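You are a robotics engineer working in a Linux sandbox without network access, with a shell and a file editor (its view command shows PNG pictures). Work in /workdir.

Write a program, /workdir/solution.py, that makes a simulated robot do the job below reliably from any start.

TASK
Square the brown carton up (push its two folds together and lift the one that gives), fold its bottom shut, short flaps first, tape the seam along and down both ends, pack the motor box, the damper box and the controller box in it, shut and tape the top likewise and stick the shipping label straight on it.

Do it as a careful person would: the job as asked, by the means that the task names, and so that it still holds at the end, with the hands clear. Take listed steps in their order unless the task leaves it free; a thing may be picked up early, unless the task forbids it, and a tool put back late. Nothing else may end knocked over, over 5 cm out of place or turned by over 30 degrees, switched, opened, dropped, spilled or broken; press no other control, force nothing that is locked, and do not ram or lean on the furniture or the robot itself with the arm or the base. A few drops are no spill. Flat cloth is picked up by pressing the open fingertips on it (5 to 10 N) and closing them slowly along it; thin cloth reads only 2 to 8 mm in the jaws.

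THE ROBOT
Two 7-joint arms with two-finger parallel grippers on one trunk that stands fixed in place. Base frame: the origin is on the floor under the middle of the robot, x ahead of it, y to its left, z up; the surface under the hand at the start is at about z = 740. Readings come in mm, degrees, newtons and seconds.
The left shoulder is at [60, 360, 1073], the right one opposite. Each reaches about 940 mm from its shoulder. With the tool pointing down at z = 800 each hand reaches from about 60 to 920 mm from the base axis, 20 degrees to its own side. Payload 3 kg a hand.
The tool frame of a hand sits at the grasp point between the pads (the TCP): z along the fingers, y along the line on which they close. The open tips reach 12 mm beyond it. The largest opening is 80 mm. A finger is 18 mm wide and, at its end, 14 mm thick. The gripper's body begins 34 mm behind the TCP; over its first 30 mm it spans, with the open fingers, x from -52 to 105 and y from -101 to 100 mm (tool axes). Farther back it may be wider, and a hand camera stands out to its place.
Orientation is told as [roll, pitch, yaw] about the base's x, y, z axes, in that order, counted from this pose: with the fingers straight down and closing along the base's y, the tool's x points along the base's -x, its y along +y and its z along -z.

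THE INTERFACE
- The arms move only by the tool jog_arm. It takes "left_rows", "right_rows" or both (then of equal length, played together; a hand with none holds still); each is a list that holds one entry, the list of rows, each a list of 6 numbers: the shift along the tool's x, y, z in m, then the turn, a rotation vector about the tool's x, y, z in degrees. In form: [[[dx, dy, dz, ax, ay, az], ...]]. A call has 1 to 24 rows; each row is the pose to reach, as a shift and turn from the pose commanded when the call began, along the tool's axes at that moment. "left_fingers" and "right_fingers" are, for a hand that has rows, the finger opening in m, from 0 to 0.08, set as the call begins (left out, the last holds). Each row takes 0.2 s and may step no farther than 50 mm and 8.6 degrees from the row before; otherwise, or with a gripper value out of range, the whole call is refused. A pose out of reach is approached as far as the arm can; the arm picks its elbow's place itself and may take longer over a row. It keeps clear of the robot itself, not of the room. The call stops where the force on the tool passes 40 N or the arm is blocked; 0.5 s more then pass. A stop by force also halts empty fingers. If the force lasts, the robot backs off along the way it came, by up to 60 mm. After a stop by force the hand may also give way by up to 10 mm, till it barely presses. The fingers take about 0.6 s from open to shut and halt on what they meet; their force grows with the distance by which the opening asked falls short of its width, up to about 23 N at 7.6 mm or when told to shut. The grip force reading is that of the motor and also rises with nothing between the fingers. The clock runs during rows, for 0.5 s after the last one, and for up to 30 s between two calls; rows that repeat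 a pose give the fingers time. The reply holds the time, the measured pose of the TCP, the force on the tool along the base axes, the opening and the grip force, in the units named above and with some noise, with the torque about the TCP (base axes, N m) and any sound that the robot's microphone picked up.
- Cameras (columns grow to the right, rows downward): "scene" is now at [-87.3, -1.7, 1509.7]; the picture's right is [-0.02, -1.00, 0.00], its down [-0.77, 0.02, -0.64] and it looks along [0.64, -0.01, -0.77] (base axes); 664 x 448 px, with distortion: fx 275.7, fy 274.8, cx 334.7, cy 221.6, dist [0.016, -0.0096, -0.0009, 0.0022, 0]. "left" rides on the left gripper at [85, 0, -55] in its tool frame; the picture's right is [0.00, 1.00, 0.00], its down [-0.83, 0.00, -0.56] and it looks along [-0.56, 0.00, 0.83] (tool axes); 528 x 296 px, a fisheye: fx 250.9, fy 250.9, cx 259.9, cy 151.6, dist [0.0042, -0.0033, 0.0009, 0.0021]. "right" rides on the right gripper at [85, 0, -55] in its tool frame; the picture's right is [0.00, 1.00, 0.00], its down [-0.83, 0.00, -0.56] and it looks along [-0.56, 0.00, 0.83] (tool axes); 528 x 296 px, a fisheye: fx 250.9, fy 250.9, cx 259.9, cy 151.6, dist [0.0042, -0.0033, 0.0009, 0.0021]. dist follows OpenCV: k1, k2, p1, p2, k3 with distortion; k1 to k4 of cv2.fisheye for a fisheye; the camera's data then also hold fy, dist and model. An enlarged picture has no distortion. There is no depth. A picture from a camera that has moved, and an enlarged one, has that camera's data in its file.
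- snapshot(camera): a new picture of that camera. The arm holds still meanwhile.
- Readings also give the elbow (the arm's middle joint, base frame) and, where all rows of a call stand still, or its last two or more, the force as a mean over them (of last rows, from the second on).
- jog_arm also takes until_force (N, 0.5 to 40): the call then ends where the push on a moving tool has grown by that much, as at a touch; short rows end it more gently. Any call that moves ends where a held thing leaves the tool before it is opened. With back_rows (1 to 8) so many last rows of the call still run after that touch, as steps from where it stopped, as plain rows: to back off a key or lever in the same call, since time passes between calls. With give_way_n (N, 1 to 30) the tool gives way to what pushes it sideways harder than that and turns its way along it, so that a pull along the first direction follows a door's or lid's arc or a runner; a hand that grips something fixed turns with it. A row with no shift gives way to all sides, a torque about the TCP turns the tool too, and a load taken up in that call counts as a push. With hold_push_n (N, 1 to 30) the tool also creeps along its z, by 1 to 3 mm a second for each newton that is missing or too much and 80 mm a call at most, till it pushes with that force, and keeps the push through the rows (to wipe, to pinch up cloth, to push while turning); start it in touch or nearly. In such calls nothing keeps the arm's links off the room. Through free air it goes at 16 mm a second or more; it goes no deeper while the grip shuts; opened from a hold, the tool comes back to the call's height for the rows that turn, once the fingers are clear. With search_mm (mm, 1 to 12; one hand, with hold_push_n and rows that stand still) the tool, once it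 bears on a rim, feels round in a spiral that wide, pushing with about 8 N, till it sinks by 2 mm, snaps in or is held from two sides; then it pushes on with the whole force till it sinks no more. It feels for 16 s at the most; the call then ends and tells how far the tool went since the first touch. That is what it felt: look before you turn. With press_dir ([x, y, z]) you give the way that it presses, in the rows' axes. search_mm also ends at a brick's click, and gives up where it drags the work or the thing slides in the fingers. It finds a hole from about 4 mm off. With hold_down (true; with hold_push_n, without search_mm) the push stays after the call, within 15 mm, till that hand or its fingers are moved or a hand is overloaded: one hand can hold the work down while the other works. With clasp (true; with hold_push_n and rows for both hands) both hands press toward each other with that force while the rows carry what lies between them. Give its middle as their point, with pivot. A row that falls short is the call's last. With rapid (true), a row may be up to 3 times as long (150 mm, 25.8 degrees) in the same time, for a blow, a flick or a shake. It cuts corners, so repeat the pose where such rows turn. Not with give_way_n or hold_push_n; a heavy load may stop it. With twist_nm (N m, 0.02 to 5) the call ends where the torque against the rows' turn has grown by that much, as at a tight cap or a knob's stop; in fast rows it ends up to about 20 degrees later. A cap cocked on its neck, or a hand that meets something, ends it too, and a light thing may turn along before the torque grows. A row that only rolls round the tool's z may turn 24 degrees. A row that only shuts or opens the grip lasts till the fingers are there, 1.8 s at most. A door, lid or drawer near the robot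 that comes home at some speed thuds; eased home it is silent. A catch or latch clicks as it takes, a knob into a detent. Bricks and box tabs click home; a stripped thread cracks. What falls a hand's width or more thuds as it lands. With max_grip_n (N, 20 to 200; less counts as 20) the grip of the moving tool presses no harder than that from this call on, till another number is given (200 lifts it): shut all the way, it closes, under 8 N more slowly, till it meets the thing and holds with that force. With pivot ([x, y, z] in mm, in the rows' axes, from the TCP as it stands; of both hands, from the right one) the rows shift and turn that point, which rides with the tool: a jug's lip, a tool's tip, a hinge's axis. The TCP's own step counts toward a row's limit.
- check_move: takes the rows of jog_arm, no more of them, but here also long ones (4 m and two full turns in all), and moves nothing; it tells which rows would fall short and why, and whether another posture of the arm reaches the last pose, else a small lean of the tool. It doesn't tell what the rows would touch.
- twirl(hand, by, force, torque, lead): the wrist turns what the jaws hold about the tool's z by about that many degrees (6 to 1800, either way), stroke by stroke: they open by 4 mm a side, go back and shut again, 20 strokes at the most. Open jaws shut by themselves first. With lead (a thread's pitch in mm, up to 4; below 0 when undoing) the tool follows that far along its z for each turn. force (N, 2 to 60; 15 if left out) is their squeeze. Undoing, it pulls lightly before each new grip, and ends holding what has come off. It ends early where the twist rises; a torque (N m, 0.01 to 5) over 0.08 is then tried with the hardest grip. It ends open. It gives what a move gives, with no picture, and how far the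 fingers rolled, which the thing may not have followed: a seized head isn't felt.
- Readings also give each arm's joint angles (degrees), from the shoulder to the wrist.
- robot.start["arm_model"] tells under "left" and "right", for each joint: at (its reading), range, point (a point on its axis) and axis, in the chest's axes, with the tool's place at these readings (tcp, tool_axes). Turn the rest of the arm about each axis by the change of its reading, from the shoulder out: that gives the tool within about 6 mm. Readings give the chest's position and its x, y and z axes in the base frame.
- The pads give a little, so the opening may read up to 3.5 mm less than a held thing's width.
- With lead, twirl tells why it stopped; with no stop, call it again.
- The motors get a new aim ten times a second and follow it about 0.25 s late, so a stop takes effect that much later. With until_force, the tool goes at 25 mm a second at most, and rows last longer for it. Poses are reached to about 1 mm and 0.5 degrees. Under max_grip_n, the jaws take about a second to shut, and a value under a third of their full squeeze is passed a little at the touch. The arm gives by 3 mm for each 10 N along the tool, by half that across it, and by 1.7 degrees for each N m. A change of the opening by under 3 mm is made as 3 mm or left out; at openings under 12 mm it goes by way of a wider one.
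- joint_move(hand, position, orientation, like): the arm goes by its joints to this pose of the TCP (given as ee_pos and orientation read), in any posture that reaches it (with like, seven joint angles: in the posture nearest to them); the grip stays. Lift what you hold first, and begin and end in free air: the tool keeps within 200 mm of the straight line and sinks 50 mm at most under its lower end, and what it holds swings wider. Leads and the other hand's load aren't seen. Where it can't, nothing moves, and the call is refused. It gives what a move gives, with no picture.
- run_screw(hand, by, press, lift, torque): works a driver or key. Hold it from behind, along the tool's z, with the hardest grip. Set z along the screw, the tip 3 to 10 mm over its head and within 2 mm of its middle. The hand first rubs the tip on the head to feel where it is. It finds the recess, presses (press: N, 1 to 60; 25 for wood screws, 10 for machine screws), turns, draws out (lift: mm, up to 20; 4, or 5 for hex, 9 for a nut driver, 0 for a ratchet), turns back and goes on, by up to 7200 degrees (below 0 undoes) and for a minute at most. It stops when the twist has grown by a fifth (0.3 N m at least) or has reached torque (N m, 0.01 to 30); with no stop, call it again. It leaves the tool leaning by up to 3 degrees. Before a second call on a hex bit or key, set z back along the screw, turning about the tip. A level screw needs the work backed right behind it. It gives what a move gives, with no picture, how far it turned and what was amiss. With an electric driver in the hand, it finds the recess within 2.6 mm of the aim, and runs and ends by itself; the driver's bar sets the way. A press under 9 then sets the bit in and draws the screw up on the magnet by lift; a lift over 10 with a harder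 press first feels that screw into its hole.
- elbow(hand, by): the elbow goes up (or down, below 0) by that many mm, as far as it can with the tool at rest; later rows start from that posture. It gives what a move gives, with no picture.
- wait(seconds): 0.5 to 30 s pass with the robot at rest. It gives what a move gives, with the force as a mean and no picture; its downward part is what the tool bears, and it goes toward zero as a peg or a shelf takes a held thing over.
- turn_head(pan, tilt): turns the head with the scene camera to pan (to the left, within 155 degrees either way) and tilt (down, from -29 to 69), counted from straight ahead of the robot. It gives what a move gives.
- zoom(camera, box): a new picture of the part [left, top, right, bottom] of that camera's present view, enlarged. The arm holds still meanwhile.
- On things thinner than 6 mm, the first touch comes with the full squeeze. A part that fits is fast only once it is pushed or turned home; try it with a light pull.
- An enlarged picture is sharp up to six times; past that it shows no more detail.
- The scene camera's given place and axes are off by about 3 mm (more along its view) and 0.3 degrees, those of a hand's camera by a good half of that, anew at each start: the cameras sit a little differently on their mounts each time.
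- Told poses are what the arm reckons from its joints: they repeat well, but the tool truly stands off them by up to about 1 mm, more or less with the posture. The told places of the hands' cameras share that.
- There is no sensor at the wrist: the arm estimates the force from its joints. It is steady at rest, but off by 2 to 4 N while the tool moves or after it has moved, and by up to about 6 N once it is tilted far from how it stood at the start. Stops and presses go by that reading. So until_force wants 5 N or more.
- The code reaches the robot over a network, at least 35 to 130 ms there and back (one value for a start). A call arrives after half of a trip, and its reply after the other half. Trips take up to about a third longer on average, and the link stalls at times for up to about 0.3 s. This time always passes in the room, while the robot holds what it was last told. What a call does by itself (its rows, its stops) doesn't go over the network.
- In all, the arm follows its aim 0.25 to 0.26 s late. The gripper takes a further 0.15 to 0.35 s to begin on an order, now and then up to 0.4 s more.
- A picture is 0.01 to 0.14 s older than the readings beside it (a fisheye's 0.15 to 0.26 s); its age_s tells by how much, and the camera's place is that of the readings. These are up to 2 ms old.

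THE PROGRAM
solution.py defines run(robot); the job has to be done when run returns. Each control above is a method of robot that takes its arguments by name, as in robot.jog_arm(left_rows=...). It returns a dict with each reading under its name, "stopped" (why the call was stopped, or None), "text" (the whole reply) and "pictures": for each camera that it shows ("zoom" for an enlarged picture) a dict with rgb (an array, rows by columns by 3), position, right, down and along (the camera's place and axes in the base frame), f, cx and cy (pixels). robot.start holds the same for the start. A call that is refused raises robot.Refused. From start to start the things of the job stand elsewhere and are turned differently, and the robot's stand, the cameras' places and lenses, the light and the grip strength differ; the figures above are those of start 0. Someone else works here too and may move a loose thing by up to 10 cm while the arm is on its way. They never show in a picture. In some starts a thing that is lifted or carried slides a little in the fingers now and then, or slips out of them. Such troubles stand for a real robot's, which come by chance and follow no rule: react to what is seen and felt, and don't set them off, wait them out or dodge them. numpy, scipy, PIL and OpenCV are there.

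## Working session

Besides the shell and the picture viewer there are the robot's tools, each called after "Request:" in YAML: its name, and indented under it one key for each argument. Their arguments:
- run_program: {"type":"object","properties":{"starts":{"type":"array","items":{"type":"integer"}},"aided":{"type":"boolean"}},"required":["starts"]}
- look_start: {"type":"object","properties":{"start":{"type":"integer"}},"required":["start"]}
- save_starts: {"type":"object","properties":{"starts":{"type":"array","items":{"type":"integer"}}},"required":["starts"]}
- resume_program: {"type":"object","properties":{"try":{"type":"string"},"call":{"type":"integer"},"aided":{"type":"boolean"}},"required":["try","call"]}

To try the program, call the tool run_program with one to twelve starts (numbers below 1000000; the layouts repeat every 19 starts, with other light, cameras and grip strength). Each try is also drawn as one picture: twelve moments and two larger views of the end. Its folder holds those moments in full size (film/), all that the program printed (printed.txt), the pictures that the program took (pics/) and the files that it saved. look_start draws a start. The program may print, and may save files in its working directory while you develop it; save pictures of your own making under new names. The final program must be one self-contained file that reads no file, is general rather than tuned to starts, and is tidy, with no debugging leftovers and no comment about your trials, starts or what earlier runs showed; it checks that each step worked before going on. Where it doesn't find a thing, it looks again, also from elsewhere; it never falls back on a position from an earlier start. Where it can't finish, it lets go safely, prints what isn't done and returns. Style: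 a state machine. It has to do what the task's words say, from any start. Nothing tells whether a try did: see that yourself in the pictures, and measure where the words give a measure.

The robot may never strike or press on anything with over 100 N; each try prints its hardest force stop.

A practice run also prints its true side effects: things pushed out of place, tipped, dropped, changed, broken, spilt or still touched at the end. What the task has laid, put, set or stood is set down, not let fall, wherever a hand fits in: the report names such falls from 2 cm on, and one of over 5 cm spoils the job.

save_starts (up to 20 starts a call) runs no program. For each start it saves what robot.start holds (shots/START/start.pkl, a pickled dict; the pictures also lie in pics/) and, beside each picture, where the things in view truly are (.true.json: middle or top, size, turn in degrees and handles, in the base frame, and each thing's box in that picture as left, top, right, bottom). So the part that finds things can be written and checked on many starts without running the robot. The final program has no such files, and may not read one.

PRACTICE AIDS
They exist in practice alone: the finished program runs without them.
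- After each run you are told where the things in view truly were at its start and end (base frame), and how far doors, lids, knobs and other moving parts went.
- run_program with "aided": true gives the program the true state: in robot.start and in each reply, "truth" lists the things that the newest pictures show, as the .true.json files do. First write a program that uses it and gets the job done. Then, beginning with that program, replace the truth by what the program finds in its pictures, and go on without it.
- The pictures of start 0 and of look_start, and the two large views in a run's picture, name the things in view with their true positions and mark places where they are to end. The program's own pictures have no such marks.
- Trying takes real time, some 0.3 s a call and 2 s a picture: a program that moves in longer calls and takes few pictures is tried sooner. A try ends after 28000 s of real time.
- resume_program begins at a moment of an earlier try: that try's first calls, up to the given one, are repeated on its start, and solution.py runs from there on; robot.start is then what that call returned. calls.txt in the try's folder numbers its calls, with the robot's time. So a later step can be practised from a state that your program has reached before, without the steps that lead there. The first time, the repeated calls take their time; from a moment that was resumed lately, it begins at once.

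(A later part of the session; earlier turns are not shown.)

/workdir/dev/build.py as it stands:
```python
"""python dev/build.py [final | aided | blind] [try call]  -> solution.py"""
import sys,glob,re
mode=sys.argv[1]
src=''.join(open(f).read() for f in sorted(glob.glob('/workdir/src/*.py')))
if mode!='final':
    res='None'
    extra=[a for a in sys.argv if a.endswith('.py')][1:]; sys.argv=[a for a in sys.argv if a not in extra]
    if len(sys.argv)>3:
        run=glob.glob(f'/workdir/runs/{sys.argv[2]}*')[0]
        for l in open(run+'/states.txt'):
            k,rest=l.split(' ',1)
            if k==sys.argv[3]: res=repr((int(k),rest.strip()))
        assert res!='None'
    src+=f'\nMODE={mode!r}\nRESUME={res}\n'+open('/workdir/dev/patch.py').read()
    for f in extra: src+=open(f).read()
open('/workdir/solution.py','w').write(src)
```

View /workdir/tmp/proofA.png

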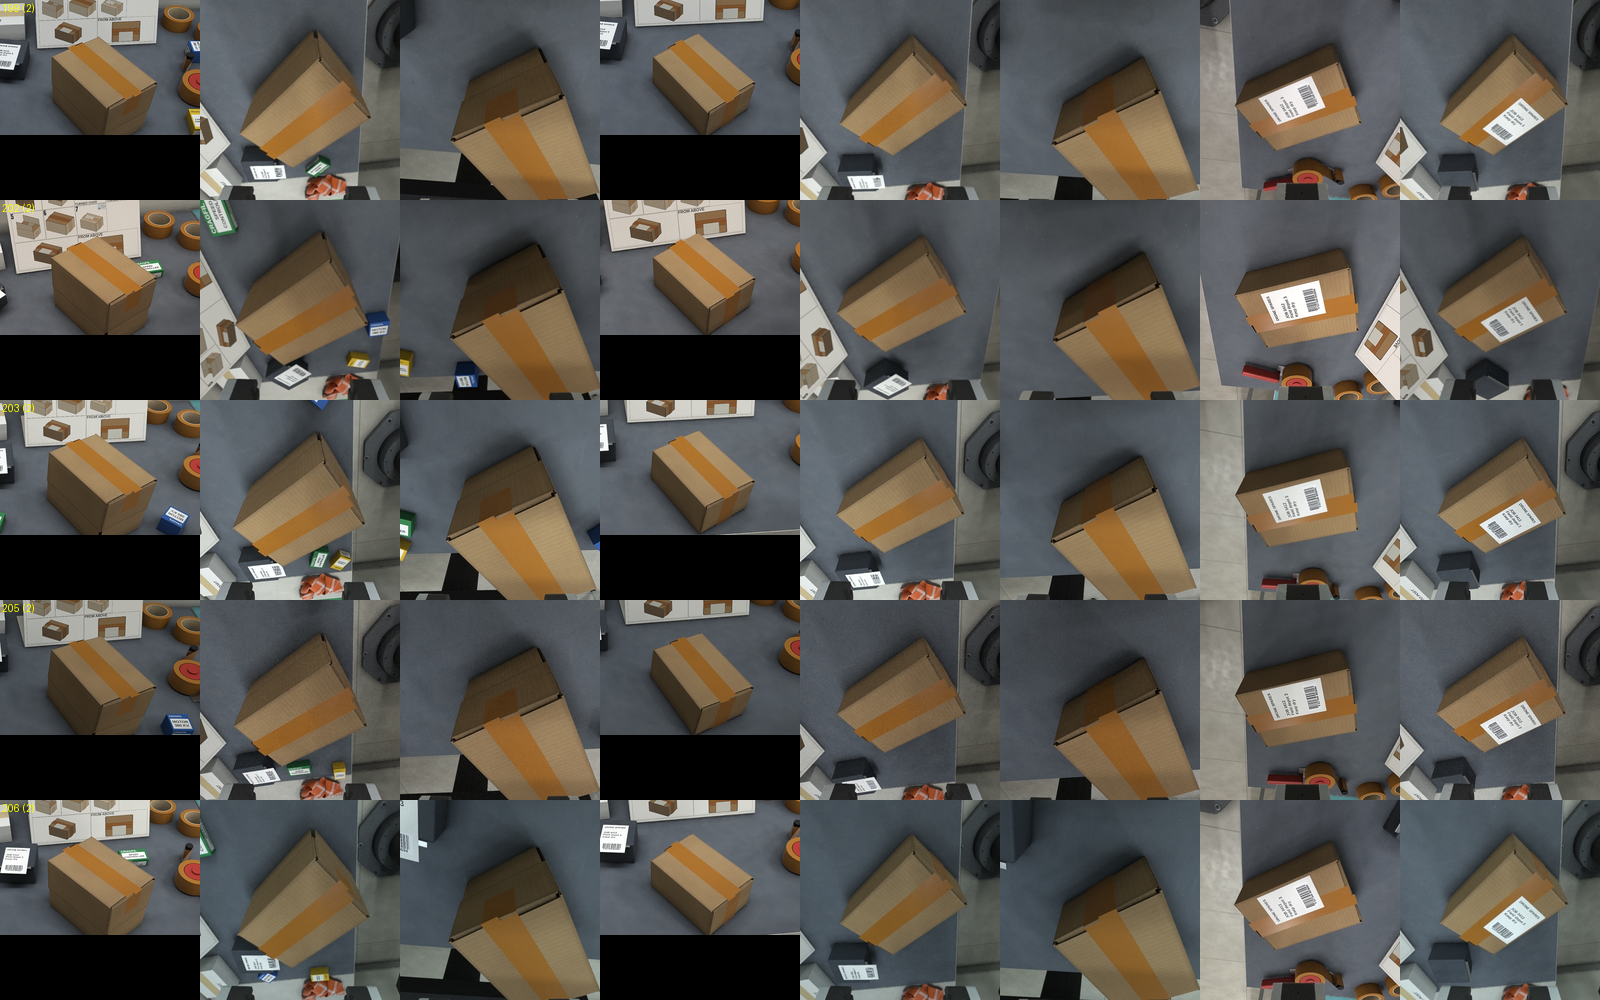

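View /workdir/tmp/proof.png

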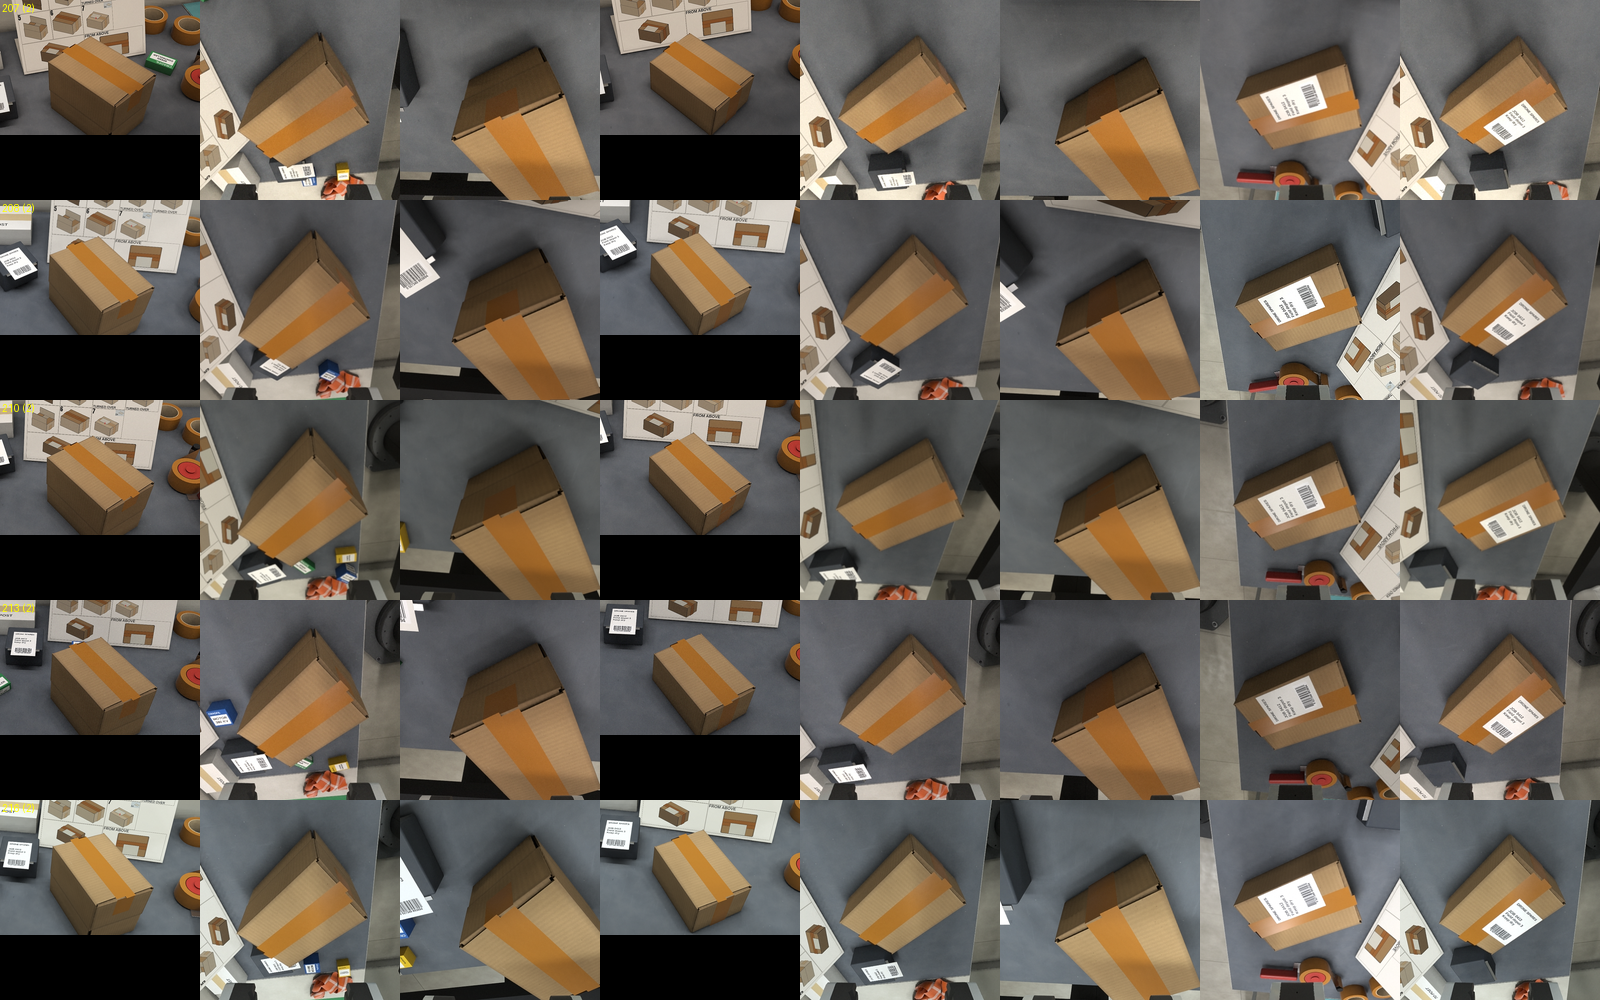

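```bash
cd /workdir; grep -n -i "stop\|40 N" runs/128_start210/calls.txt | head; sed -n 1,50p runs/128_start210/calls.txt | cut -c1-200; grep -n "def pressing_pose" -A12 src/d_poses.py; grep -n "def choose_pressing" -A16 src/f_plans.py; grep -n "def sliding_way" -A16 src/f_plans.py; cat src/e_arms.py
```

```text
1 2.3 s joint_move
2 4.8 s joint_move
3 4.9 s zoom
4 10.9 s joint_move
5 13.7 s joint_move
6 13.7 s zoom
7 13.8 s zoom
8 18.0 s joint_move
9 19.6 s joint_move
10 19.6 s zoom
11 51.3 s joint_move
12 52.5 s jog_arm
13 52.5 s zoom
14 54.1 s jog_arm
15 56.3 s jog_arm
16 57.9 s jog_arm
17 57.9 s zoom
18 62.0 s jog_arm
19 63.4 s jog_arm
20 64.9 s jog_arm
21 66.1 s jog_arm
22 68.1 s jog_arm
23 70.8 s joint_move
24 71.9 s jog_arm
25 72.0 s zoom
26 73.4 s jog_arm
27 75.6 s jog_arm
28 77.7 s jog_arm
29 77.7 s zoom
30 81.0 s jog_arm
31 82.3 s jog_arm
32 83.7 s jog_arm
33 84.9 s jog_arm
34 87.0 s jog_arm
35 89.3 s joint_move
36 92.2 s joint_move
37 92.2 s zoom
38 92.3 s zoom
39 97.7 s joint_move
40 98.8 s joint_move
41 100.8 s jog_arm
42 102.3 s jog_arm
43 103.5 s jog_arm
44 104.8 s jog_arm
45 106.8 s jog_arm
46 108.9 s joint_move
47 110.3 s jog_arm
48 112.2 s jog_arm
49 116.0 s joint_move
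50 116.0 s zoom
5:def pressing_pose(carton, spot, camera, up=0):
6-    """Shut fingertips on the flat carton, to slide it."""
7-    return placed(carton.at(*spot, 10.5 + spot[0] / 60 + up), pitched(heading(carton.yaw + camera)), (0, 0, 12))
8-
9-
10-def raking_pose(box, lean, aside, twist, gap=0, back=0):
11-    """Shut fingertips behind a box, to push it along its e; the hand may lean over it and be twisted."""
12-    point = box.at(-box.length / 2 - gap - 14 * abs(sin(twist)), aside, box.height)
13-    return placed(point, pitched(-heading(box.yaw + twist), -lean), (-9 * cos(twist), 0, back - 6 + lean / 9))
14-
15-
16-def backing_pose(carton, shear, back=0, up=0):
17-    """The left fingertips behind the lying carton's left fold, leaning away as the wall comes up."""
121:def choose_pressing(hand, way, things, spots):
122-    """Where on the flat carton a hand best presses to slide it, and how it is turned; and a rating."""
123-    def plan(option):
124-        return Plan([(hand, pressing_pose(carton, *option)) for carton in way], opening=0, margin=20)
125-
126-    return choose(list(product(spots, range(0, 360, 30))), plan, things, lambda option: 5 * spots.index(option[0]))
127-
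128-
129-def choose_tipping(carton, site, things):
130-    def plan(option):
131-        return Plan([("left", pose) for pose in tipping_way(carton, *option, site)[1:5]], opening=0, margin=40)
132-
133-    options = product(product((0, -40, -80), (0, 30, 60)), (0, 20, 40))
134-    option, _ = choose(options, plan, things, lambda option: 0.1 * np.hypot(*option[0]) + 0.1 * option[1])
135-    return tipping_way(carton, *option, site)
136-
137-
106:def sliding_way(carton, site, things):
107-    """The flat carton's way to a site: straight or, where that would graze something, by a bend."""
108-    def way(bend):
109-        return [carton] + [start.toward(end, share) for start, end in ((carton, bend), (bend, site))
110-                           for share in (0.25, 0.5, 0.75, 1)]
111-
112-    def gaps(place):
113-        points = place.points()
114-        return [min(15, block.distance(points)) for thing in things for block in thing.blocks()]
115-
116-    halfway, wanted = carton.toward(site, 0.5), np.linspace(gaps(carton), gaps(site), 9) - 2
117-    bends = [halfway] + [halfway.moved(length * heading(side)) for length in (30, 60) for side in (180, -135, -90, 135)]
118-    return min(map(way, bends), key=lambda places: max(0, np.max(wanted - [gaps(place) for place in places])))
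119-
120-
121-def choose_pressing(hand, way, things, spots):
122-    """Where on the flat carton a hand best presses to slide it, and how it is turned; and a rating."""


# ---------------------------------------------------------------- moving

GIVE = 0.3
WARY = {"until_force": 14}
FINGERS_DOWN = np.diag([-1.0, 1, -1])
REST = {"left": (np.array([390.0, 600, 1120]), pitched(heading(150))),
        "right": (np.array([430.0, -500, 1120]), pitched(heading(-135)))}


class Slip(Trouble):
    """What a hand held has left it."""


class Arms:
    """Both arms, moved by poses in the base frame."""

    def __init__(self, robot):
        self.robot = robot
        self.reading = robot.start
        self.aim = {hand: self.pose(hand) for hand in HANDS}
        self.heard = Counter()

    def pose(self, hand):
        axes = Rotation.from_euler("xyz", self.reading[f"{hand}_orientation"], degrees=True).as_matrix()
        return np.array(self.reading[f"{hand}_ee_pos"], float), axes @ FINGERS_DOWN

    def force(self, hand):
        return np.array(self.reading[f"{hand}_wrist_force"], float)

    def width(self, hand):
        return self.reading[f"{hand}_grip_width"]

    def settle(self, reply, aims):
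        """Take in a move's reply; raise if the move did not get through."""
        self.reading = reply
        self.aim.update(aims)
        for sounds in re.findall("heard: (.*)", reply["text"]):
            self.heard.update(re.findall(r"\w+", sounds))
        astray = "out of reach" in reply["text"] and any(
            np.linalg.norm(self.pose(hand)[0] - aim[0]) > 8 for hand, aim in aims.items())
        if reply["stopped"] or astray:
            self.aim.update({hand: self.pose(hand) for hand in aims})
            reason = reply["stopped"] or "a pose was out of reach"
            raise Slip(reason) if "left the tool" in reason else Trouble(reason)

    def glide(self, step=40, swing=7, grip=None, mode=(), **ways):
        """Take one hand, or both in step, through poses: at most `step` and `swing` a row."""
        paths = {hand: [self.aim[hand]] for hand in ways}
        for goals in zip(*ways.values()):
            legs = [(hand, paths[hand][-1], goal) for hand, goal in zip(ways, goals)]
            rows = int(np.ceil(max(max(1, np.linalg.norm(b[0] - a[0]) / step,
                                       np.degrees(Rotation.from_matrix(a[1].T @ b[1]).magnitude()) / swing)
                                   for _, a, b in legs)))
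            for hand, a, b in legs:
                paths[hand] += [between(a, b, (row + 1) / rows) for row in range(rows)]
        for first in range(1, len(paths[next(iter(ways))]), 24):
            call, aims = dict(mode), {}
            for hand, path in paths.items():
                (origin, axes), poses = self.aim[hand], path[first:first + 24]
                call[f"{hand}_rows"] = [[
                    (axes.T @ (point - origin) / 1000).tolist()
                    + Rotation.from_matrix(axes.T @ turned).as_rotvec(degrees=True).tolist()
                    for point, turned in poses]]
                if grip is not None and first == 1:
                    call[f"{hand}_fingers"] = min(80.0, grip) / 1000
                aims[hand] = poses[-1]
            self.settle(self.robot.jog_arm(**call), aims)

    def move(self, hand, *poses, **how):
        self.glide(**{hand: poses}, **how)

    def press(self, hand, force, *poses, **how):
        """Go through poses, creeping along the fingers so as to press with a force."""
        self.move(hand, *poses, mode={"hold_push_n": force}, **how)
        point, axes = self.aim[hand]
        creep = (self.pose(hand)[0] - point - GIVE * self.force(hand)) @ axes[:, 2]
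        self.aim[hand] = point + creep * axes[:, 2], axes

    def lower(self, hand, pose):
        """Go down to a pose with something in the hand, or until that stands on something."""
        try:
            self.move(hand, pose, step=5, mode=WARY)
        except Trouble:
            if self.aim[hand][0][2] > pose[0][2] + 25:
                raise

    def bear_down(self, hand, force):
        """Let a hand rise or sink till it bears down with a force; tell how far it rose."""
        point, axes = self.aim[hand]
        self.move(hand, *[self.aim[hand]] * 8, mode={"hold_push_n": force, "press_dir": (axes.T @ -Z).tolist()})
        rise = (self.pose(hand)[0] - point - GIVE / 2 * self.force(hand))[2]
        self.aim[hand] = point + rise * Z, axes
        return rise

    def move_both(self, pose_of, thing, *keys, **how):
        """Both hands through the poses that pose_of(thing, hand, *key) gives."""
        self.glide(**{hand: [pose_of(thing, hand, *key) for key in keys] for hand in HANDS}, **how)

    def shift(self, hand, *shifts, **how):
        self.move(hand, *[shifted(self.aim[hand], shift) for shift in shifts], **how)

    def grip(self, hand, opening):
        self.move(hand, *[self.aim[hand]] * 3, grip=opening)
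        return self.width(hand)

    def travel(self, hand, poses, then=None):
        """Go through free air to the first of some poses that has a way, in the posture for the pose to come."""
        for pose in poses:
            angles = Rotation.from_matrix(pose[1] @ FINGERS_DOWN).as_euler("xyz", degrees=True)
            try:
                reply = self.robot.joint_move(hand=hand, position=pose[0].tolist(), orientation=angles.tolist(),
                                              like=best_posture(hand, then or pose).tolist())
            except self.robot.Refused:
                continue
            return self.settle(reply, {hand: pose})
        raise Trouble(f"the {hand} arm finds no way there")

    def raise_elbow(self, hand):
        self.settle(self.robot.elbow(hand=hand, by=150), {})

    def rest(self, *hands):
        for hand in hands:
            if np.linalg.norm(self.aim[hand][0] - REST[hand][0]) > 1:
                self.travel(hand, [REST[hand]])
```

```bash
cd /workdir; cat dev/patch.py | cut -c1-220; ls tmp/x_*.py; cat tmp/x_more.py
```

```text
# ---- development aid (not part of the final program)
import json, pickle, traceback, time, sys
from PIL import Image
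np.set_printoptions(suppress=True, precision=1, legacy='1.25')
class Spy:
    def __init__(s, robot):
        s.robot=robot; s.Refused=robot.Refused; s.n=RESUME[0] if RESUME else 0; s.truth={}; s.log=open('moves.txt','w'); s.peak=0
        s.start=dict(robot.start)
        if RESUME:
            if 'left_ee_pos' not in s.start: s.start=dict(s.wait(seconds=0.5))
            s.start['pictures']={c:s.snapshot(camera=c)['pictures'][c] for c in('scene','left','right')}
        s.take(s.start)
    def take(s,r):
        for t in r.get('truth',[]): s.truth[t['name']]=dict(t,n=s.n)
    def __getattr__(s,name):
        def call(**k):
            s.n+=1
            fr=[f for f in traceback.extract_stack() if f.name in Job.__dict__ and f.name!='run' or f.name=='<module>'][-9:]; fr=[fr[0]]+[f for f in fr if f.name!='<module>']; where=' '.join(f'{f.name}:{f.lineno}' for f 
            try: r=getattr(s.robot,name)(**k)
            except s.Refused as e:
                s.log.write(f'{s.n} {name} {where} REFUSED {e}\n'); s.log.flush(); raise
            s.take(r)
            for p in r.get('pictures',{}).values(): p['truth']=r.get('truth'); p['n']=s.n; p['camera_name']=k.get('camera')
            if 'left_ee_pos' in r:
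                hs=[h for h in HANDS if h+'_rows' in k or k.get('hand')==h]
                ex=[l for l in r['text'].split('\n') if l and not l.startswith(('clock','left_','right_','chest','head','left joints','right joints','stops so far'))]
                s.log.write(f"{s.n} {r['clock']} {name[:3]} {where} "+' '.join(f"| {h[0]} {np.round(r[h+'_ee_pos']).astype(int).tolist()} F{np.round(r[h+'_wrist_force']).astype(int).tolist()} w{r[h+'_grip_width']:.0f} q{
                if name!='elbow' and any('reach' in l for l in ex): print('   reach',s.n,where,ex[0][:170])
            return r
        return call
def true_carton(T,guess):
    c=T['brown carton']; w=T['brown carton back wall']; now=lambda k,d: T[k]['now'] if k in T and T[k]['n']>=c['n']-2 else d
    f=np.array(c['centre']); b=np.array(w['centre']); shear=180-w['now']
    if c['tilt']<45: return Carton(f[0],f[1],c['yaw'],LYING,shear)
    m=(f+b)/2; st=UPRIGHT if m[2]<820 else ON_END if m[2]<861 else BOTTOM_UP
    ref=guess.yaw if guess and guess.stance!=LYING else -20
    if st==ON_END: yaw=ref+wrap(c['yaw']-90-ref,180); m=m-37*heading(yaw)
    else: yaw=ref+wrap(c['yaw']-ref,180)
    if st==ON_END: return Carton(m[0],m[1],yaw,st,90,90,90,90,90)
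    end='top' if st==UPRIGHT else 'bottom'; g=guess if guess and guess.stance==st else Carton(0,0,0,st)
    near,far=('right','left') if st==UPRIGHT else('left','right')
    return Carton(m[0],m[1],yaw,st,shear if st==BOTTOM_UP else 180-shear,now(f'brown carton back {end} flap',g.left),now(f'brown carton front {end} flap',g.right),now(f'brown carton {near} {end} flap',g.near),now(f'brown
def true_thing(T,name,guess=None):
    if name==GUN: t=T['red tape gun']; return Gun(*t['centre'][:2],t['yaw'])
    if name==LABEL: t=T['shipping label']; return Label(*t['centre'][:2],t['yaw']+270,t['centre'][2]-TABLE)
    t=T[name]; yaw=t['yaw']+(90 if name=='damper box' else 0)
    if guess: yaw=guess.yaw+wrap(yaw-guess.yaw,90 if name=='motor box' else 180)
    return Block(*t['centre'][:2],yaw,*BOX_SIZES[name])
def true_bench(T):
    o=np.array(T['landing cloth']['centre'][:2])-[495,389] if 'landing cloth' in T else np.array([50,-50]); o=np.round(o/50)*50
    t=T.get('carton leaflet') or print('   no leaflet') or dict(centre=[o[0]+835,o[1]-120],yaw=-90)
    return Bench(335+o[0],330+o[1],Block(*t['centre'][:2],t['yaw']+90,193,420,265))
def brief(t):
    return type(t).__name__[0]+'('+' '.join(f'{v:.1f}' if isinstance(v,float) else str(v) for v in t.__dict__.values())+')' if isinstance(t,Thing) else str(t)
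def keep(kind,pics,args,true):
    name=f"case_{pics[-1]['n']:03d}_{kind}.pkl"
    pickle.dump(dict(kind=kind,pics=[{k:(cv2.imencode('.png',v)[1] if k=='rgb' else v) for k,v in p.items()} for p in pics],args=repr(args),true=repr(true)),open(name,'wb'))
def instrument(spy):
    G=globals(); init=View.__init__
    def keeping(s,picture,*a,**k): init(s,picture,*a,**k); s.picture=dict(picture,table_tint=s.table_tint,position=s.origin)
    View.__init__=keeping
    def wrapit(fn,true_of=lambda a:None):
        real=G.get(fn)
        if not real: return
        def f(*a):
            isv=lambda x: isinstance(x,View) or isinstance(x,list) and x and isinstance(x[0],View)
            pics=[v.picture for x in a if isv(x) for v in (x if isinstance(x,list) else [x])]; rest=tuple(x for x in a if not isv(x))
            try: true=true_of(a) if spy.truth else None
            except KeyError as e: true=None
            keep(fn+('_'+a[0][:3] if isinstance(a[0],str) else ''),pics,rest,true)
            t0=time.process_time(); err=None
            try: r=real(*a)
            except Trouble as e: r='FAILED '+str(e); err=e
            spy.log.write(f'    {fn} {a[0] if isinstance(a[0],str) else ""} {brief(r)} {time.process_time()-t0:.1f}s\n'+(f'      true {brief(true)}\n' if true else ''))
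            if MODE=='aided' and true and fn in('see','see_carton') and pics[0]['camera_name']!='scene': return true
            if err: raise err
            return r
        G[fn]=f
    T=spy.truth
    fresh=lambda k: T[k]['n']>=spy.n-2 or None
    wrapit('see_bench')
    wrapit('spot',lambda a:true_thing(T,a[0]))
    wrapit('see',lambda a:true_thing(T,a[0],a[2]))
    wrapit('spot_carton',lambda a:true_carton(T,a[2][0]))
    wrapit('see_carton',lambda a:fresh('brown carton') and true_carton(T,a[1][0]))
    for fn in('see_tape','see_packed','see_label','see_held'): wrapit(fn)
FIELDS=('bench','carton','outcome','things','squaring_site','folding_site','taping_site','gun_home','gun_away','done')
def run(robot):
    spy=Spy(robot); instrument(spy); job=Job(spy); out=open('states.txt','w'); t0=time.time()
    names=[n for n,f in Job.__dict__.items() if callable(f) and n in STATE_NAMES]
    for n in names:
        def w(f=getattr(job,n),n=n):
            out.write(f"{spy.n} {dict({k:getattr(job,k) for k in FIELDS},state=n,err=job.eyes.scene_error.tolist(),aim={h:(a[0].tolist(),a[1].tolist()) for h,a in job.arms.aim.items()})!r}\n"); out.flush()
            spy.log.write(f'== {n} {spy.n}\n')
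            if n in STOP_AT: print('stopping at',n,spy.n); raise SystemExit
            try: return f()
            except (Trouble,spy.Refused): raise
            except Exception: traceback.print_exc(file=sys.stdout); raise
        w.__name__=n; setattr(job,n,w)
    state=job.survey
    if RESUME:
        d=eval(RESUME[1]); state=getattr(job,d.pop('state')); job.arms.aim={h:(np.array(a[0]),np.array(a[1])) for h,a in d.pop('aim').items()}; job.eyes.scene_error=np.array(d.pop('err')); job.__dict__.update(d)
    if MAX_TROUBLE is not None:
        lg=job.let_go; count=[0]
        def let_go():
            count[0]+=1
            if count[0]>MAX_TROUBLE: print('too much trouble',spy.n); raise SystemExit
            return lg()
        job.let_go=let_go
    try: job.run(state)
    except SystemExit: pass
    json.dump(spy.truth,open('truth.json','w'))
    print('calls',spy.n,'real',round(time.time()-t0))
STATE_NAMES='survey clear_table slide_carton square stand_carton turn_for_short_flaps fold_short_flaps turn_for_long_flaps fold_long_flaps tape return_gun roll_over spread_flaps pack raise_flaps lay_label rub_label'.spli
STOP_AT=(); MAX_TROUBLE=1
tmp/x_184.py
tmp/x_197.py
tmp/x_more.py
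tmp/x_s0.py
tmp/x_s1.py
MAX_TROUBLE=6
```

```bash
cd /workdir; echo "MAX_TROUBLE=6; STOP_AT=('square',)" > tmp/x_sq.py; python dev/build.py blind tmp/x_sq.py; tail -2 solution.py
```

```text
STOP_AT=(); MAX_TROUBLE=1
MAX_TROUBLE=6; STOP_AT=('square',)
```

Request:
run_program:
  starts: [210]

```text
start 210: the program ran to its end; ended at 148 s after 65 calls; force stops 1, the hardest at 40 N; side effects: none; picture: runs/129_start210/film.png
truly, at the start (base frame, mm): brown carton middle [431.0, -106.0, 742.0], turned -86.0 degrees; motor box middle [466.0, 61.0, 765.0], turned -87.0 degrees; brown carton inside top [387.0, -109.0, 818.0], turned -86.0 degrees; damper box middle [433.0, 173.0, 757.0], turned -52.0 degrees; controller box middle [552.0, 187.0, 755.0], turned 121.0 degrees; shipping label middle [674.0, 153.0, 815.0], turned -73.0 degrees; carton leaflet middle [793.0, -153.0, 873.0], turned -96.0 degrees; landing cloth middle [495.0, 389.0, 760.0], its own corners [[521.0, 489.0, 741.0], [556.0, 410.0, 756.0], [526.0, 338.0, 782.0], [378.0, 426.0, 741.0]], 23% lying open; label feeder middle [699.0, 161.0, 777.0], turned -73.0 degrees; brown carton back top flap middle [529.0, -250.0, 751.0], turned to 0.0 degrees (shut 90.0, open 0.0); brown carton front top flap middle [520.0, -101.0, 742.0], turned to 0.0 degrees (shut 90.0, open 0.0); brown carton left top flap middle [514.0, -66.0, 748.0], turned to 0.0 degrees (shut 90.0, open 0.0); brown carton back wall middle [440.0, -256.0, 751.0], turned to 178.0 degrees (shut 90.0, open 0.0); red tape gun middle [592.0, -467.0, 769.0], turned 3.0 degrees; brown carton left wall middle [429.0, -71.0, 748.0], turned to 2.0 degrees (shut 90.0, open 0.0); outgoing parcel middle [895.0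, 195.0, 775.0], turned -86.0 degrees
truly, at the end (base frame, mm): brown carton middle [487.0, -103.0, 742.0], turned -86.0 degrees; motor box middle [392.0, 262.0, 765.0], turned -45.0 degrees; brown carton inside top [443.0, -106.0, 818.0], turned -86.0 degrees; damper box middle [409.0, 143.0, 757.0], turned 0.0 degrees; controller box middle [552.0, 187.0, 755.0], turned 121.0 degrees; shipping label middle [674.0, 153.0, 815.0], turned -73.0 degrees; brown carton left wall middle [485.0, -68.0, 748.0], turned to 2.0 degrees (shut 90.0, open 0.0); brown carton back wall middle [496.0, -253.0, 751.0], turned to 178.0 degrees (shut 90.0, open 0.0); brown carton right wall middle [499.0, -288.0, 744.0], turned to 2.0 degrees (shut 90.0, open 0.0); brown carton left bottom flap middle [400.0, -74.0, 748.0], turned to 0.0 degrees (shut 90.0, open 0.0); brown carton right top flap middle [583.0, -283.0, 744.0], turned to 0.1 degrees (shut 90.0, open 0.0); brown carton back top flap middle [585.0, -247.0, 751.0], turned to 0.0 degrees (shut 90.0, open 0.0); brown carton left top flap middle [570.0, -63.0, 748.0], turned to 0.0 degrees (shut 90.0, open 0.0); brown carton right bottom flap middle [414.0, -293.0, 744.0], turned to 0.0 degrees (shut 90.0, open 0.0); brown carton back bottom flap middle [408.0, -258.0, 751.0], turned to -0.0 degrees (shut 90.0, open 0.0); red tape gun middle [592.0, -467.0, 769.0], turned 3.0 degrees
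truly, parts that move: brown carton back top flap turns from 90 (shut) to 0 (open) degrees: 0 at the start, 0 to 0 on the way, 0 at the end; brown carton front top flap turns from 90 (shut) to 0 (open) degrees: 0 at the start, 0 to 0.2 on the way, 0.2 at the end; brown carton left top flap turns from 90 (shut) to 0 (open) degrees: 0 at the start, 0 to 0 on the way, 0 at the end; brown carton back wall turns from 90 (shut) to 0 (open) degrees: 178 at the start, 178 to 178 on the way, 178 at the end; brown carton left wall turns from 90 (shut) to 0 (open) degrees: 2 at the start, 2 to 2 on the way, 2 at the end; brown carton back bottom flap turns from 90 (shut) to 0 (open) degrees: 0 at the start, 0 to 0 on the way, -0 at the end; brown carton front bottom flap turns from 90 (shut) to 0 (open) degrees: 0 at the start, 0 to 0.1 on the way, 0.1 at the end; brown carton left bottom flap turns from 90 (shut) to 0 (open) degrees: 0 at the start, 0 to 0 on the way, 0 at the end
slide_carton: stopped in row 3 (right hand): the force on the tool passed its limit at 40 N (the readings are from after the stop); the commanded pose is now the measured one
stopping at square 65
calls 65 real 125
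```

```bash
cd /workdir; grep -A45 "== slide_carton" runs/129_start210/moves.txt | head -50 | cut -c1-330; cp dev/final_128.py solution.py
```

```text
== slide_carton 38
39 99.2 joi slide_carton:1739 approach:1447 | l [402,-32,1012] F[-3,0,-2] w80 q[-43,13,94,128,-16,54,-176]
40 100.4 joi slide_carton:1739 approach:1447 | r [467,-288,1012] F[0,0,0] w58 q[15,-19,-5,148,-2,51,-82]
41 102.4 jog slide_carton:1740 | l [402,-32,773] F[0,1,-3] w0 q[3,39,41,128,-52,32,-152] | r [467,-289,778] F[-1,1,0] w0 q[14,18,-3,152,4,10,-86]
42 104.0 jog slide_carton:1741 | l [402,-33,761] F[-4,4,12] w0 q[4,41,39,127,-54,31,-151] | r [467,-289,765] F[-4,-2,11] w0 q[13,21,-2,151,4,8,-87]
43 105.1 jog slide_carton:1743 | l [407,-34,762] F[-2,2,0] w0 q[4,41,40,126,-54,31,-152] | r [476,-287,765] F[-3,-1,6] w10 q[13,21,-2,149,4,10,-87] !! stopped in row 3 (right hand): the force on the tool passed its limit at 40 N (the readings are from after the stop); the commanded pose is now the measured one
44 107.1 jog let_go:2245 withdraw:1473 | r [476,-287,765] F[-1,-1,0] w30 q[13,21,-2,149,4,10,-87]
45 109.1 jog let_go:2245 rise:1463 | r [476,-288,1012] F[1,1,-1] w30 q[14,-17,-4,147,-2,51,-82]
46 110.5 joi let_go:2245 let_go:1483 | r [429,-500,1120] F[0,1,1] w30 q[-6,-30,-13,140,-7,69,-59]
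47 112.0 jog let_go:2245 withdraw:1473 | l [407,-34,762] F[-1,1,-2] w20 q[4,41,40,126,-54,31,-152]
48 114.0 jog let_go:2245 rise:1463 | l [408,-34,1011] F[-2,1,-2] w20 q[-41,11,91,128,-14,53,-178]
49 117.7 joi let_go:2245 let_go:1483 | l [390,599,1120] F[-1,0,-2] w20 q[-20,-28,-14,138,-7,69,-60]
== survey 49
    spot_carton  C(433.9 -105.6 -85.0 lying 2 0 0 0 0 False) 1.6s
    spot tape gun G(594.6 -466.1 0.0 0) 1.2s
    spot shipping label L(674.8 153.7 197.5 75) 0.3s
    spot motor box B(396.0 263.4 45 56 56 50 0) 0.3s
    spot damper box B(409.9 143.1 -88.8 70 45 35 0) 0.4s
    spot controller box B(553.3 186.1 -58.8 90 52 30 0) 0.4s
51 123.6 joi survey:1708 view:1502 | r [454,-328,1073] F[0,0,-1] w30 q[13,-27,-10,146,4,61,-94]
52 126.5 joi survey:1708 view:1502 | l [415,-35,1072] F[-1,0,0] w20 q[48,-6,-1,127,5,52,-36]
    see_carton  C(435.4 -107.1 -85.8 lying 2 0 0 0 0 False) 1.1s
== slide_carton 54
55 129.5 joi slide_carton:1739 approach:1447 | r [474,-290,1012] F[0,0,0] w30 q[14,-18,-4,147,-2,51,-84]
56 133.5 joi slide_carton:1739 approach:1447 | l [405,-34,1011] F[0,-1,-3] w20 q[-40,12,91,128,-15,54,-176]
57 135.5 jog slide_carton:1740 | l [404,-34,774] F[-2,2,1] w0 q[3,39,41,127,-51,32,-152] | r [474,-290,778] F[-1,2,1] w0 q[12,19,-2,150,4,11,-88]
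58 137.0 jog slide_carton:1741 | l [405,-34,761] F[-3,6,12] w0 q[4,41,39,126,-53,31,-150] | r [474,-290,765] F[-4,-1,13] w0 q[12,21,-2,150,4,9,-88]
59 140.0 jog slide_carton:1743 | l [464,-29,761] F[-10,1,12] w0 q[2,45,39,119,-51,35,-158] | r [537,-282,764] F[-11,0,14] w0 q[13,26,-3,138,4,16,-89]
60 141.4 jog slide_carton:1744 | l [467,-28,776] F[-1,0,-2] w0 q[1,43,41,119,-49,36,-159] | r [539,-282,780] F[-1,0,-1] w0 q[13,24,-3,139,4,17,-89]
61 143.4 jog slide_carton:1745 rise:1463 | l [467,-27,1011] F[-2,-1,-2] w0 q[-24,17,70,120,-19,56,-178] | r [539,-282,1012] F[0,1,-1] w0 q[13,-6,-4,136,-1,51,-85]
62 144.4 joi slide_carton:1746 view:1502 | r [518,-322,1073] F[1,0,0] w0 q[11,-15,-9,135,6,60,-96]
63 148.4 joi slide_carton:1746 view:1502 | l [479,-29,1072] F[0,0,-1] w0 q[46,1,-4,119,6,54,-42]
    see_carton  C(487.9 -103.0 -86.5 lying 2 0 0 0 0 False) 1.9s
== square 65
```

```bash
cd /workdir; cat src/b_kinematics.py; sed -n 1,120p src/f_plans.py
```

```text
# ---------------------------------------------------------------- kinematics

SHOULDER = {"left": np.array([60.0, 360, 1073]), "right": np.array([60.0, -360, 1073])}
GOOD_RANGE = np.array([[-120, 120], [-99, 99], [-140, 140], [25, 174], [-164, 164], [-10, 179],
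                       [-209, 119]])
UPPER_ARM, FOREARM, WRIST = np.array([[82.5, 0, 316], [-82.5, 0, 384], [-88, 0, 207]])
WRIST_RADIUS = 52


def about(axis, angles):
    return Rotation.from_rotvec(np.outer(angles, axis)).as_matrix()


def postures(hand, pose):
    """Joint angles that reach a pose, with a mark each: far from the limits, elbow up."""
    mirror = np.diag([1, -SIDE[hand], 1])
    q7 = np.radians(np.arange(-208, 119, 2.0))
    flange = mirror @ pose[1] @ mirror @ about(Z, -q7)
    span = mirror @ (SHOULDER[hand] - pose[0]) + flange @ WRIST
    upper, fore = np.linalg.norm(UPPER_ARM), np.linalg.norm(FOREARM)
    bend = ((span ** 2).sum(1) - upper ** 2 - fore ** 2) / (2 * upper * fore)
    q4 = np.arccos(np.clip(bend, -1, 1)) + np.arccos(316 / upper) + np.arccos(384 / fore)
    in_forearm = -about(Y, -q4) @ UPPER_ARM - FOREARM
    in_flange = np.einsum("nji,nj->ni", flange, span)
    rise = in_forearm[:, 2] / np.hypot(in_flange[:, 0], in_flange[:, 2])
    reached = (np.abs(bend) < 1) & (np.abs(rise) < 1)
    joints, marks = [], []
    for branch in (1, -1):
        q6 = np.arctan2(-in_flange[:, 0], in_flange[:, 2]) + branch * np.arccos(np.clip(rise, -1, 1))
        tipped = np.einsum("nij,nj->ni", about(Y, q6), in_flange)
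        q5 = np.arctan2(in_forearm[:, 1], in_forearm[:, 0]) - np.arctan2(tipped[:, 1], tipped[:, 0])
        arm = flange @ about(Y, -q6) @ about(Z, -q5) @ about(Y, -q4)
        line = span / np.linalg.norm(span, axis=1, keepdims=True)
        elbow = arm @ UPPER_ARM
        swivel = np.degrees(np.arctan2((elbow * np.cross(Z, line)).sum(1),
                                       elbow[:, 2] - (elbow * line).sum(1) * line[:, 2]))
        for sign in (1, -1):
            q = np.degrees(np.column_stack([
                np.arctan2(sign * arm[:, 1, 2], sign * arm[:, 0, 2]),
                sign * np.arccos(np.clip(arm[:, 2, 2], -1, 1)),
                np.arctan2(sign * arm[:, 2, 1], -sign * arm[:, 2, 0]), q4, q5, q6, q7]))
            q[:, 4:6] = wrap(q[:, 4:6])
            margin = np.minimum(q - GOOD_RANGE[:, 0], GOOD_RANGE[:, 1] - q).min(1)
            mark = np.minimum(margin, 45) - 0.006 * (swivel - 10) ** 2 - 0.03 * np.abs(q[:, 2])
            joints.append(q[reached])
            marks.append(mark[reached])
    return np.vstack(joints), np.concatenate(marks)


def best_posture(hand, pose):
    joints, marks = postures(hand, pose)
    if not len(marks):
        raise Trouble(f"the {hand} arm cannot reach there")
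    return joints[marks.argmax()]


def wrist_points(hand, pose, joints):
    """The axis of the wrist's housing, which stands out on the arm's inner side."""
    flange = pose[1] @ turn(Z, SIDE[hand] * joints[6])
    return pose[0] - (WRIST + SIDE[hand] * grid((0,), (0, 45, 90), (0,))) @ flange.T


# ---------------------------------------------------------------- choosing places

@dataclass
class Plan:
    """The telling poses of a piece of work, and the shapes that the carton takes in it."""
    moves: list
    shapes: list = field(default_factory=list)
    opening: float = 80
    margin: float = 25
    least_mark: float = -np.inf

    def points(self):
        return np.vstack([hand_points(pose, self.opening) for _, pose in self.moves]
                         + [shape.points() for shape in self.shapes])

    def rating(self, things, to_beat=-np.inf):
        """Above 0 the work can be done; at 40 the joints are at ease and the margin is kept."""
        rating = 40 * min(1, clearance(self.points(), things) / self.margin)
        for hand, pose in self.moves:
            if rating <= to_beat:
                break
            joints, marks = postures(hand, pose)
            if not any(marks > self.least_mark):
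                return -100
            wrist_room = clearance(wrist_points(hand, pose, joints[marks.argmax()]), things) - WRIST_RADIUS
            rating = min(rating, marks.max(), wrist_room)
        return rating


def choose(options, plan_of, things, cost=lambda option: 0):
    """The option whose rating less its cost is highest, and that rating."""
    best, best_rating, best_score = None, -np.inf, -np.inf
    for option in sorted(options, key=cost):
        if 40 - cost(option) <= best_score:
            break
        rating = plan_of(option).rating(things, best_score + cost(option))
        if rating - cost(option) > best_score:
            best, best_rating, best_score = option, rating, rating - cost(option)
    return best, best_rating


def squaring_plan(carton):
    square = replace(carton, shear=85)
    moves = ([("right", raising_pose(carton, shear, push)) for shear, push in ((2, -14), (45, 0), (135, 0))]
             + [("left", backing_pose(carton, shear, 10)) for shear in (2, 90)]
             + [("left", lifting_pose(square, back)) for back in (0, 50)])
    return Plan(moves, [replace(carton, shear=shear) for shear in (2, 90, 115, 138)])


def folding_plan(site):
    cartons = replace(site, stance=BOTTOM_UP), replace(site, stance=UPRIGHT)
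    moves = [(hand, short_flap_pose(carton, hand, *key))
             for carton in cartons for hand in HANDS for key in ((0, 100, 15, 20), (100, 52, 25))]
    return Plan(moves + [("left", pinching_pose(carton, 50)) for carton in cartons], list(cartons))


def rolled_site(site, stance):
    return replace(site, stance=stance, yaw=min(site.yaw, 8))


def packing_carton(site):
    return replace(rolled_site(site, UPRIGHT), left=-40, right=-40)


def working_plan(site):
    """Taping, turning over and packing, which all happen at one place."""
    first, second = replace(site, stance=BOTTOM_UP), replace(site, stance=UPRIGHT)
    on_end, opened = rolled_site(site, ON_END), replace(rolled_site(site, UPRIGHT), left=-80, right=-80)
    moves = []
    for carton in (second, first):
        moves += [("right", taping_pose(carton, *key)) for key in
                  ((-160, -20, 45), (-130, -48, 70), (-120, 8, 50), (150, 35), (135, -50))]
        moves += [("left", pose) for pose in
                  (seam_holding_pose(carton, 0), side_holding_pose(carton, 0), pinching_pose(carton, 50))]
    for hand in HANDS:
        for start, end in ((first, rolled_site(site, BOTTOM_UP)), (on_end, on_end)):
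            moves += [(hand, clasping_pose(start, hand, 0, *key)) for key in ((0, 15), (50, 40))]
            moves += [(hand, clasping_pose(end, hand, 90, *key)) for key in ((0, 10), (20, 50))]
        moves += [(hand, long_flap_pose(first, hand, 86)), (hand, long_flap_pose(opened, hand, -62)),
                  (hand, spreading_pose(opened, hand, 80, 55))]
    moves += [("left", pinching_pose(replace(first, yaw=-45), 50))]
    shapes = [opened, on_end] + [replace(first, yaw=yaw) for yaw in (site.yaw, -10, -35, -60)]
    return Plan(moves, shapes, least_mark=3)


def choose_sites(carton, bench, things):
    """Where to square the carton, where to tape it, and how to turn it for its short flaps."""
    options = [Carton(x, y, yaw, BOTTOM_UP) for x in np.arange(bench.front + 145, 680, 20)
               for y in range(-280, -20, 20) for yaw in range(10, 36, 5)]
    taping, taping_rating = choose(options, working_plan, things, lambda site: 0.02 * (site.y + 280))
    folding, folding_rating = choose([replace(taping, yaw=yaw) for yaw in (-35, -45, -55, -65, -75)],
                                     folding_plan, things, lambda site: -0.1 * site.yaw)
    options = [replace(carton, x=x, y=y, yaw=yaw) for x in np.arange(bench.front + 100, 680, 20)
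               for y in range(-320, 20, 20) for yaw in (-105, -95, -85, -75)]
    squaring, squaring_rating = choose(
        options + [carton], squaring_plan, things,
        lambda site: 0.02 * (site.y + 320) + 0.02 * site.offset(carton) + 0.2 * abs(site.yaw - carton.yaw)
        + 8 * (site is not carton))
    if min(taping_rating, folding_rating, squaring_rating) < -20:
        raise Trouble("there is no room to work on the table")
    return squaring, folding, taping


def sliding_way(carton, site, things):
    """The flat carton's way to a site: straight or, where that would graze something, by a bend."""
    def way(bend):
        return [carton] + [start.toward(end, share) for start, end in ((carton, bend), (bend, site))
                           for share in (0.25, 0.5, 0.75, 1)]

    def gaps(place):
        points = place.points()
        return [min(15, block.distance(points)) for thing in things for block in thing.blocks()]

    halfway, wanted = carton.toward(site, 0.5), np.linspace(gaps(carton), gaps(site), 9) - 2
    bends = [halfway] + [halfway.moved(length * heading(side)) for length in (30, 60) for side in (180, -135, -90, 135)]
    return min(map(way, bends), key=lambda places: max(0, np.max(wanted - [gaps(place) for place in places])))
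```

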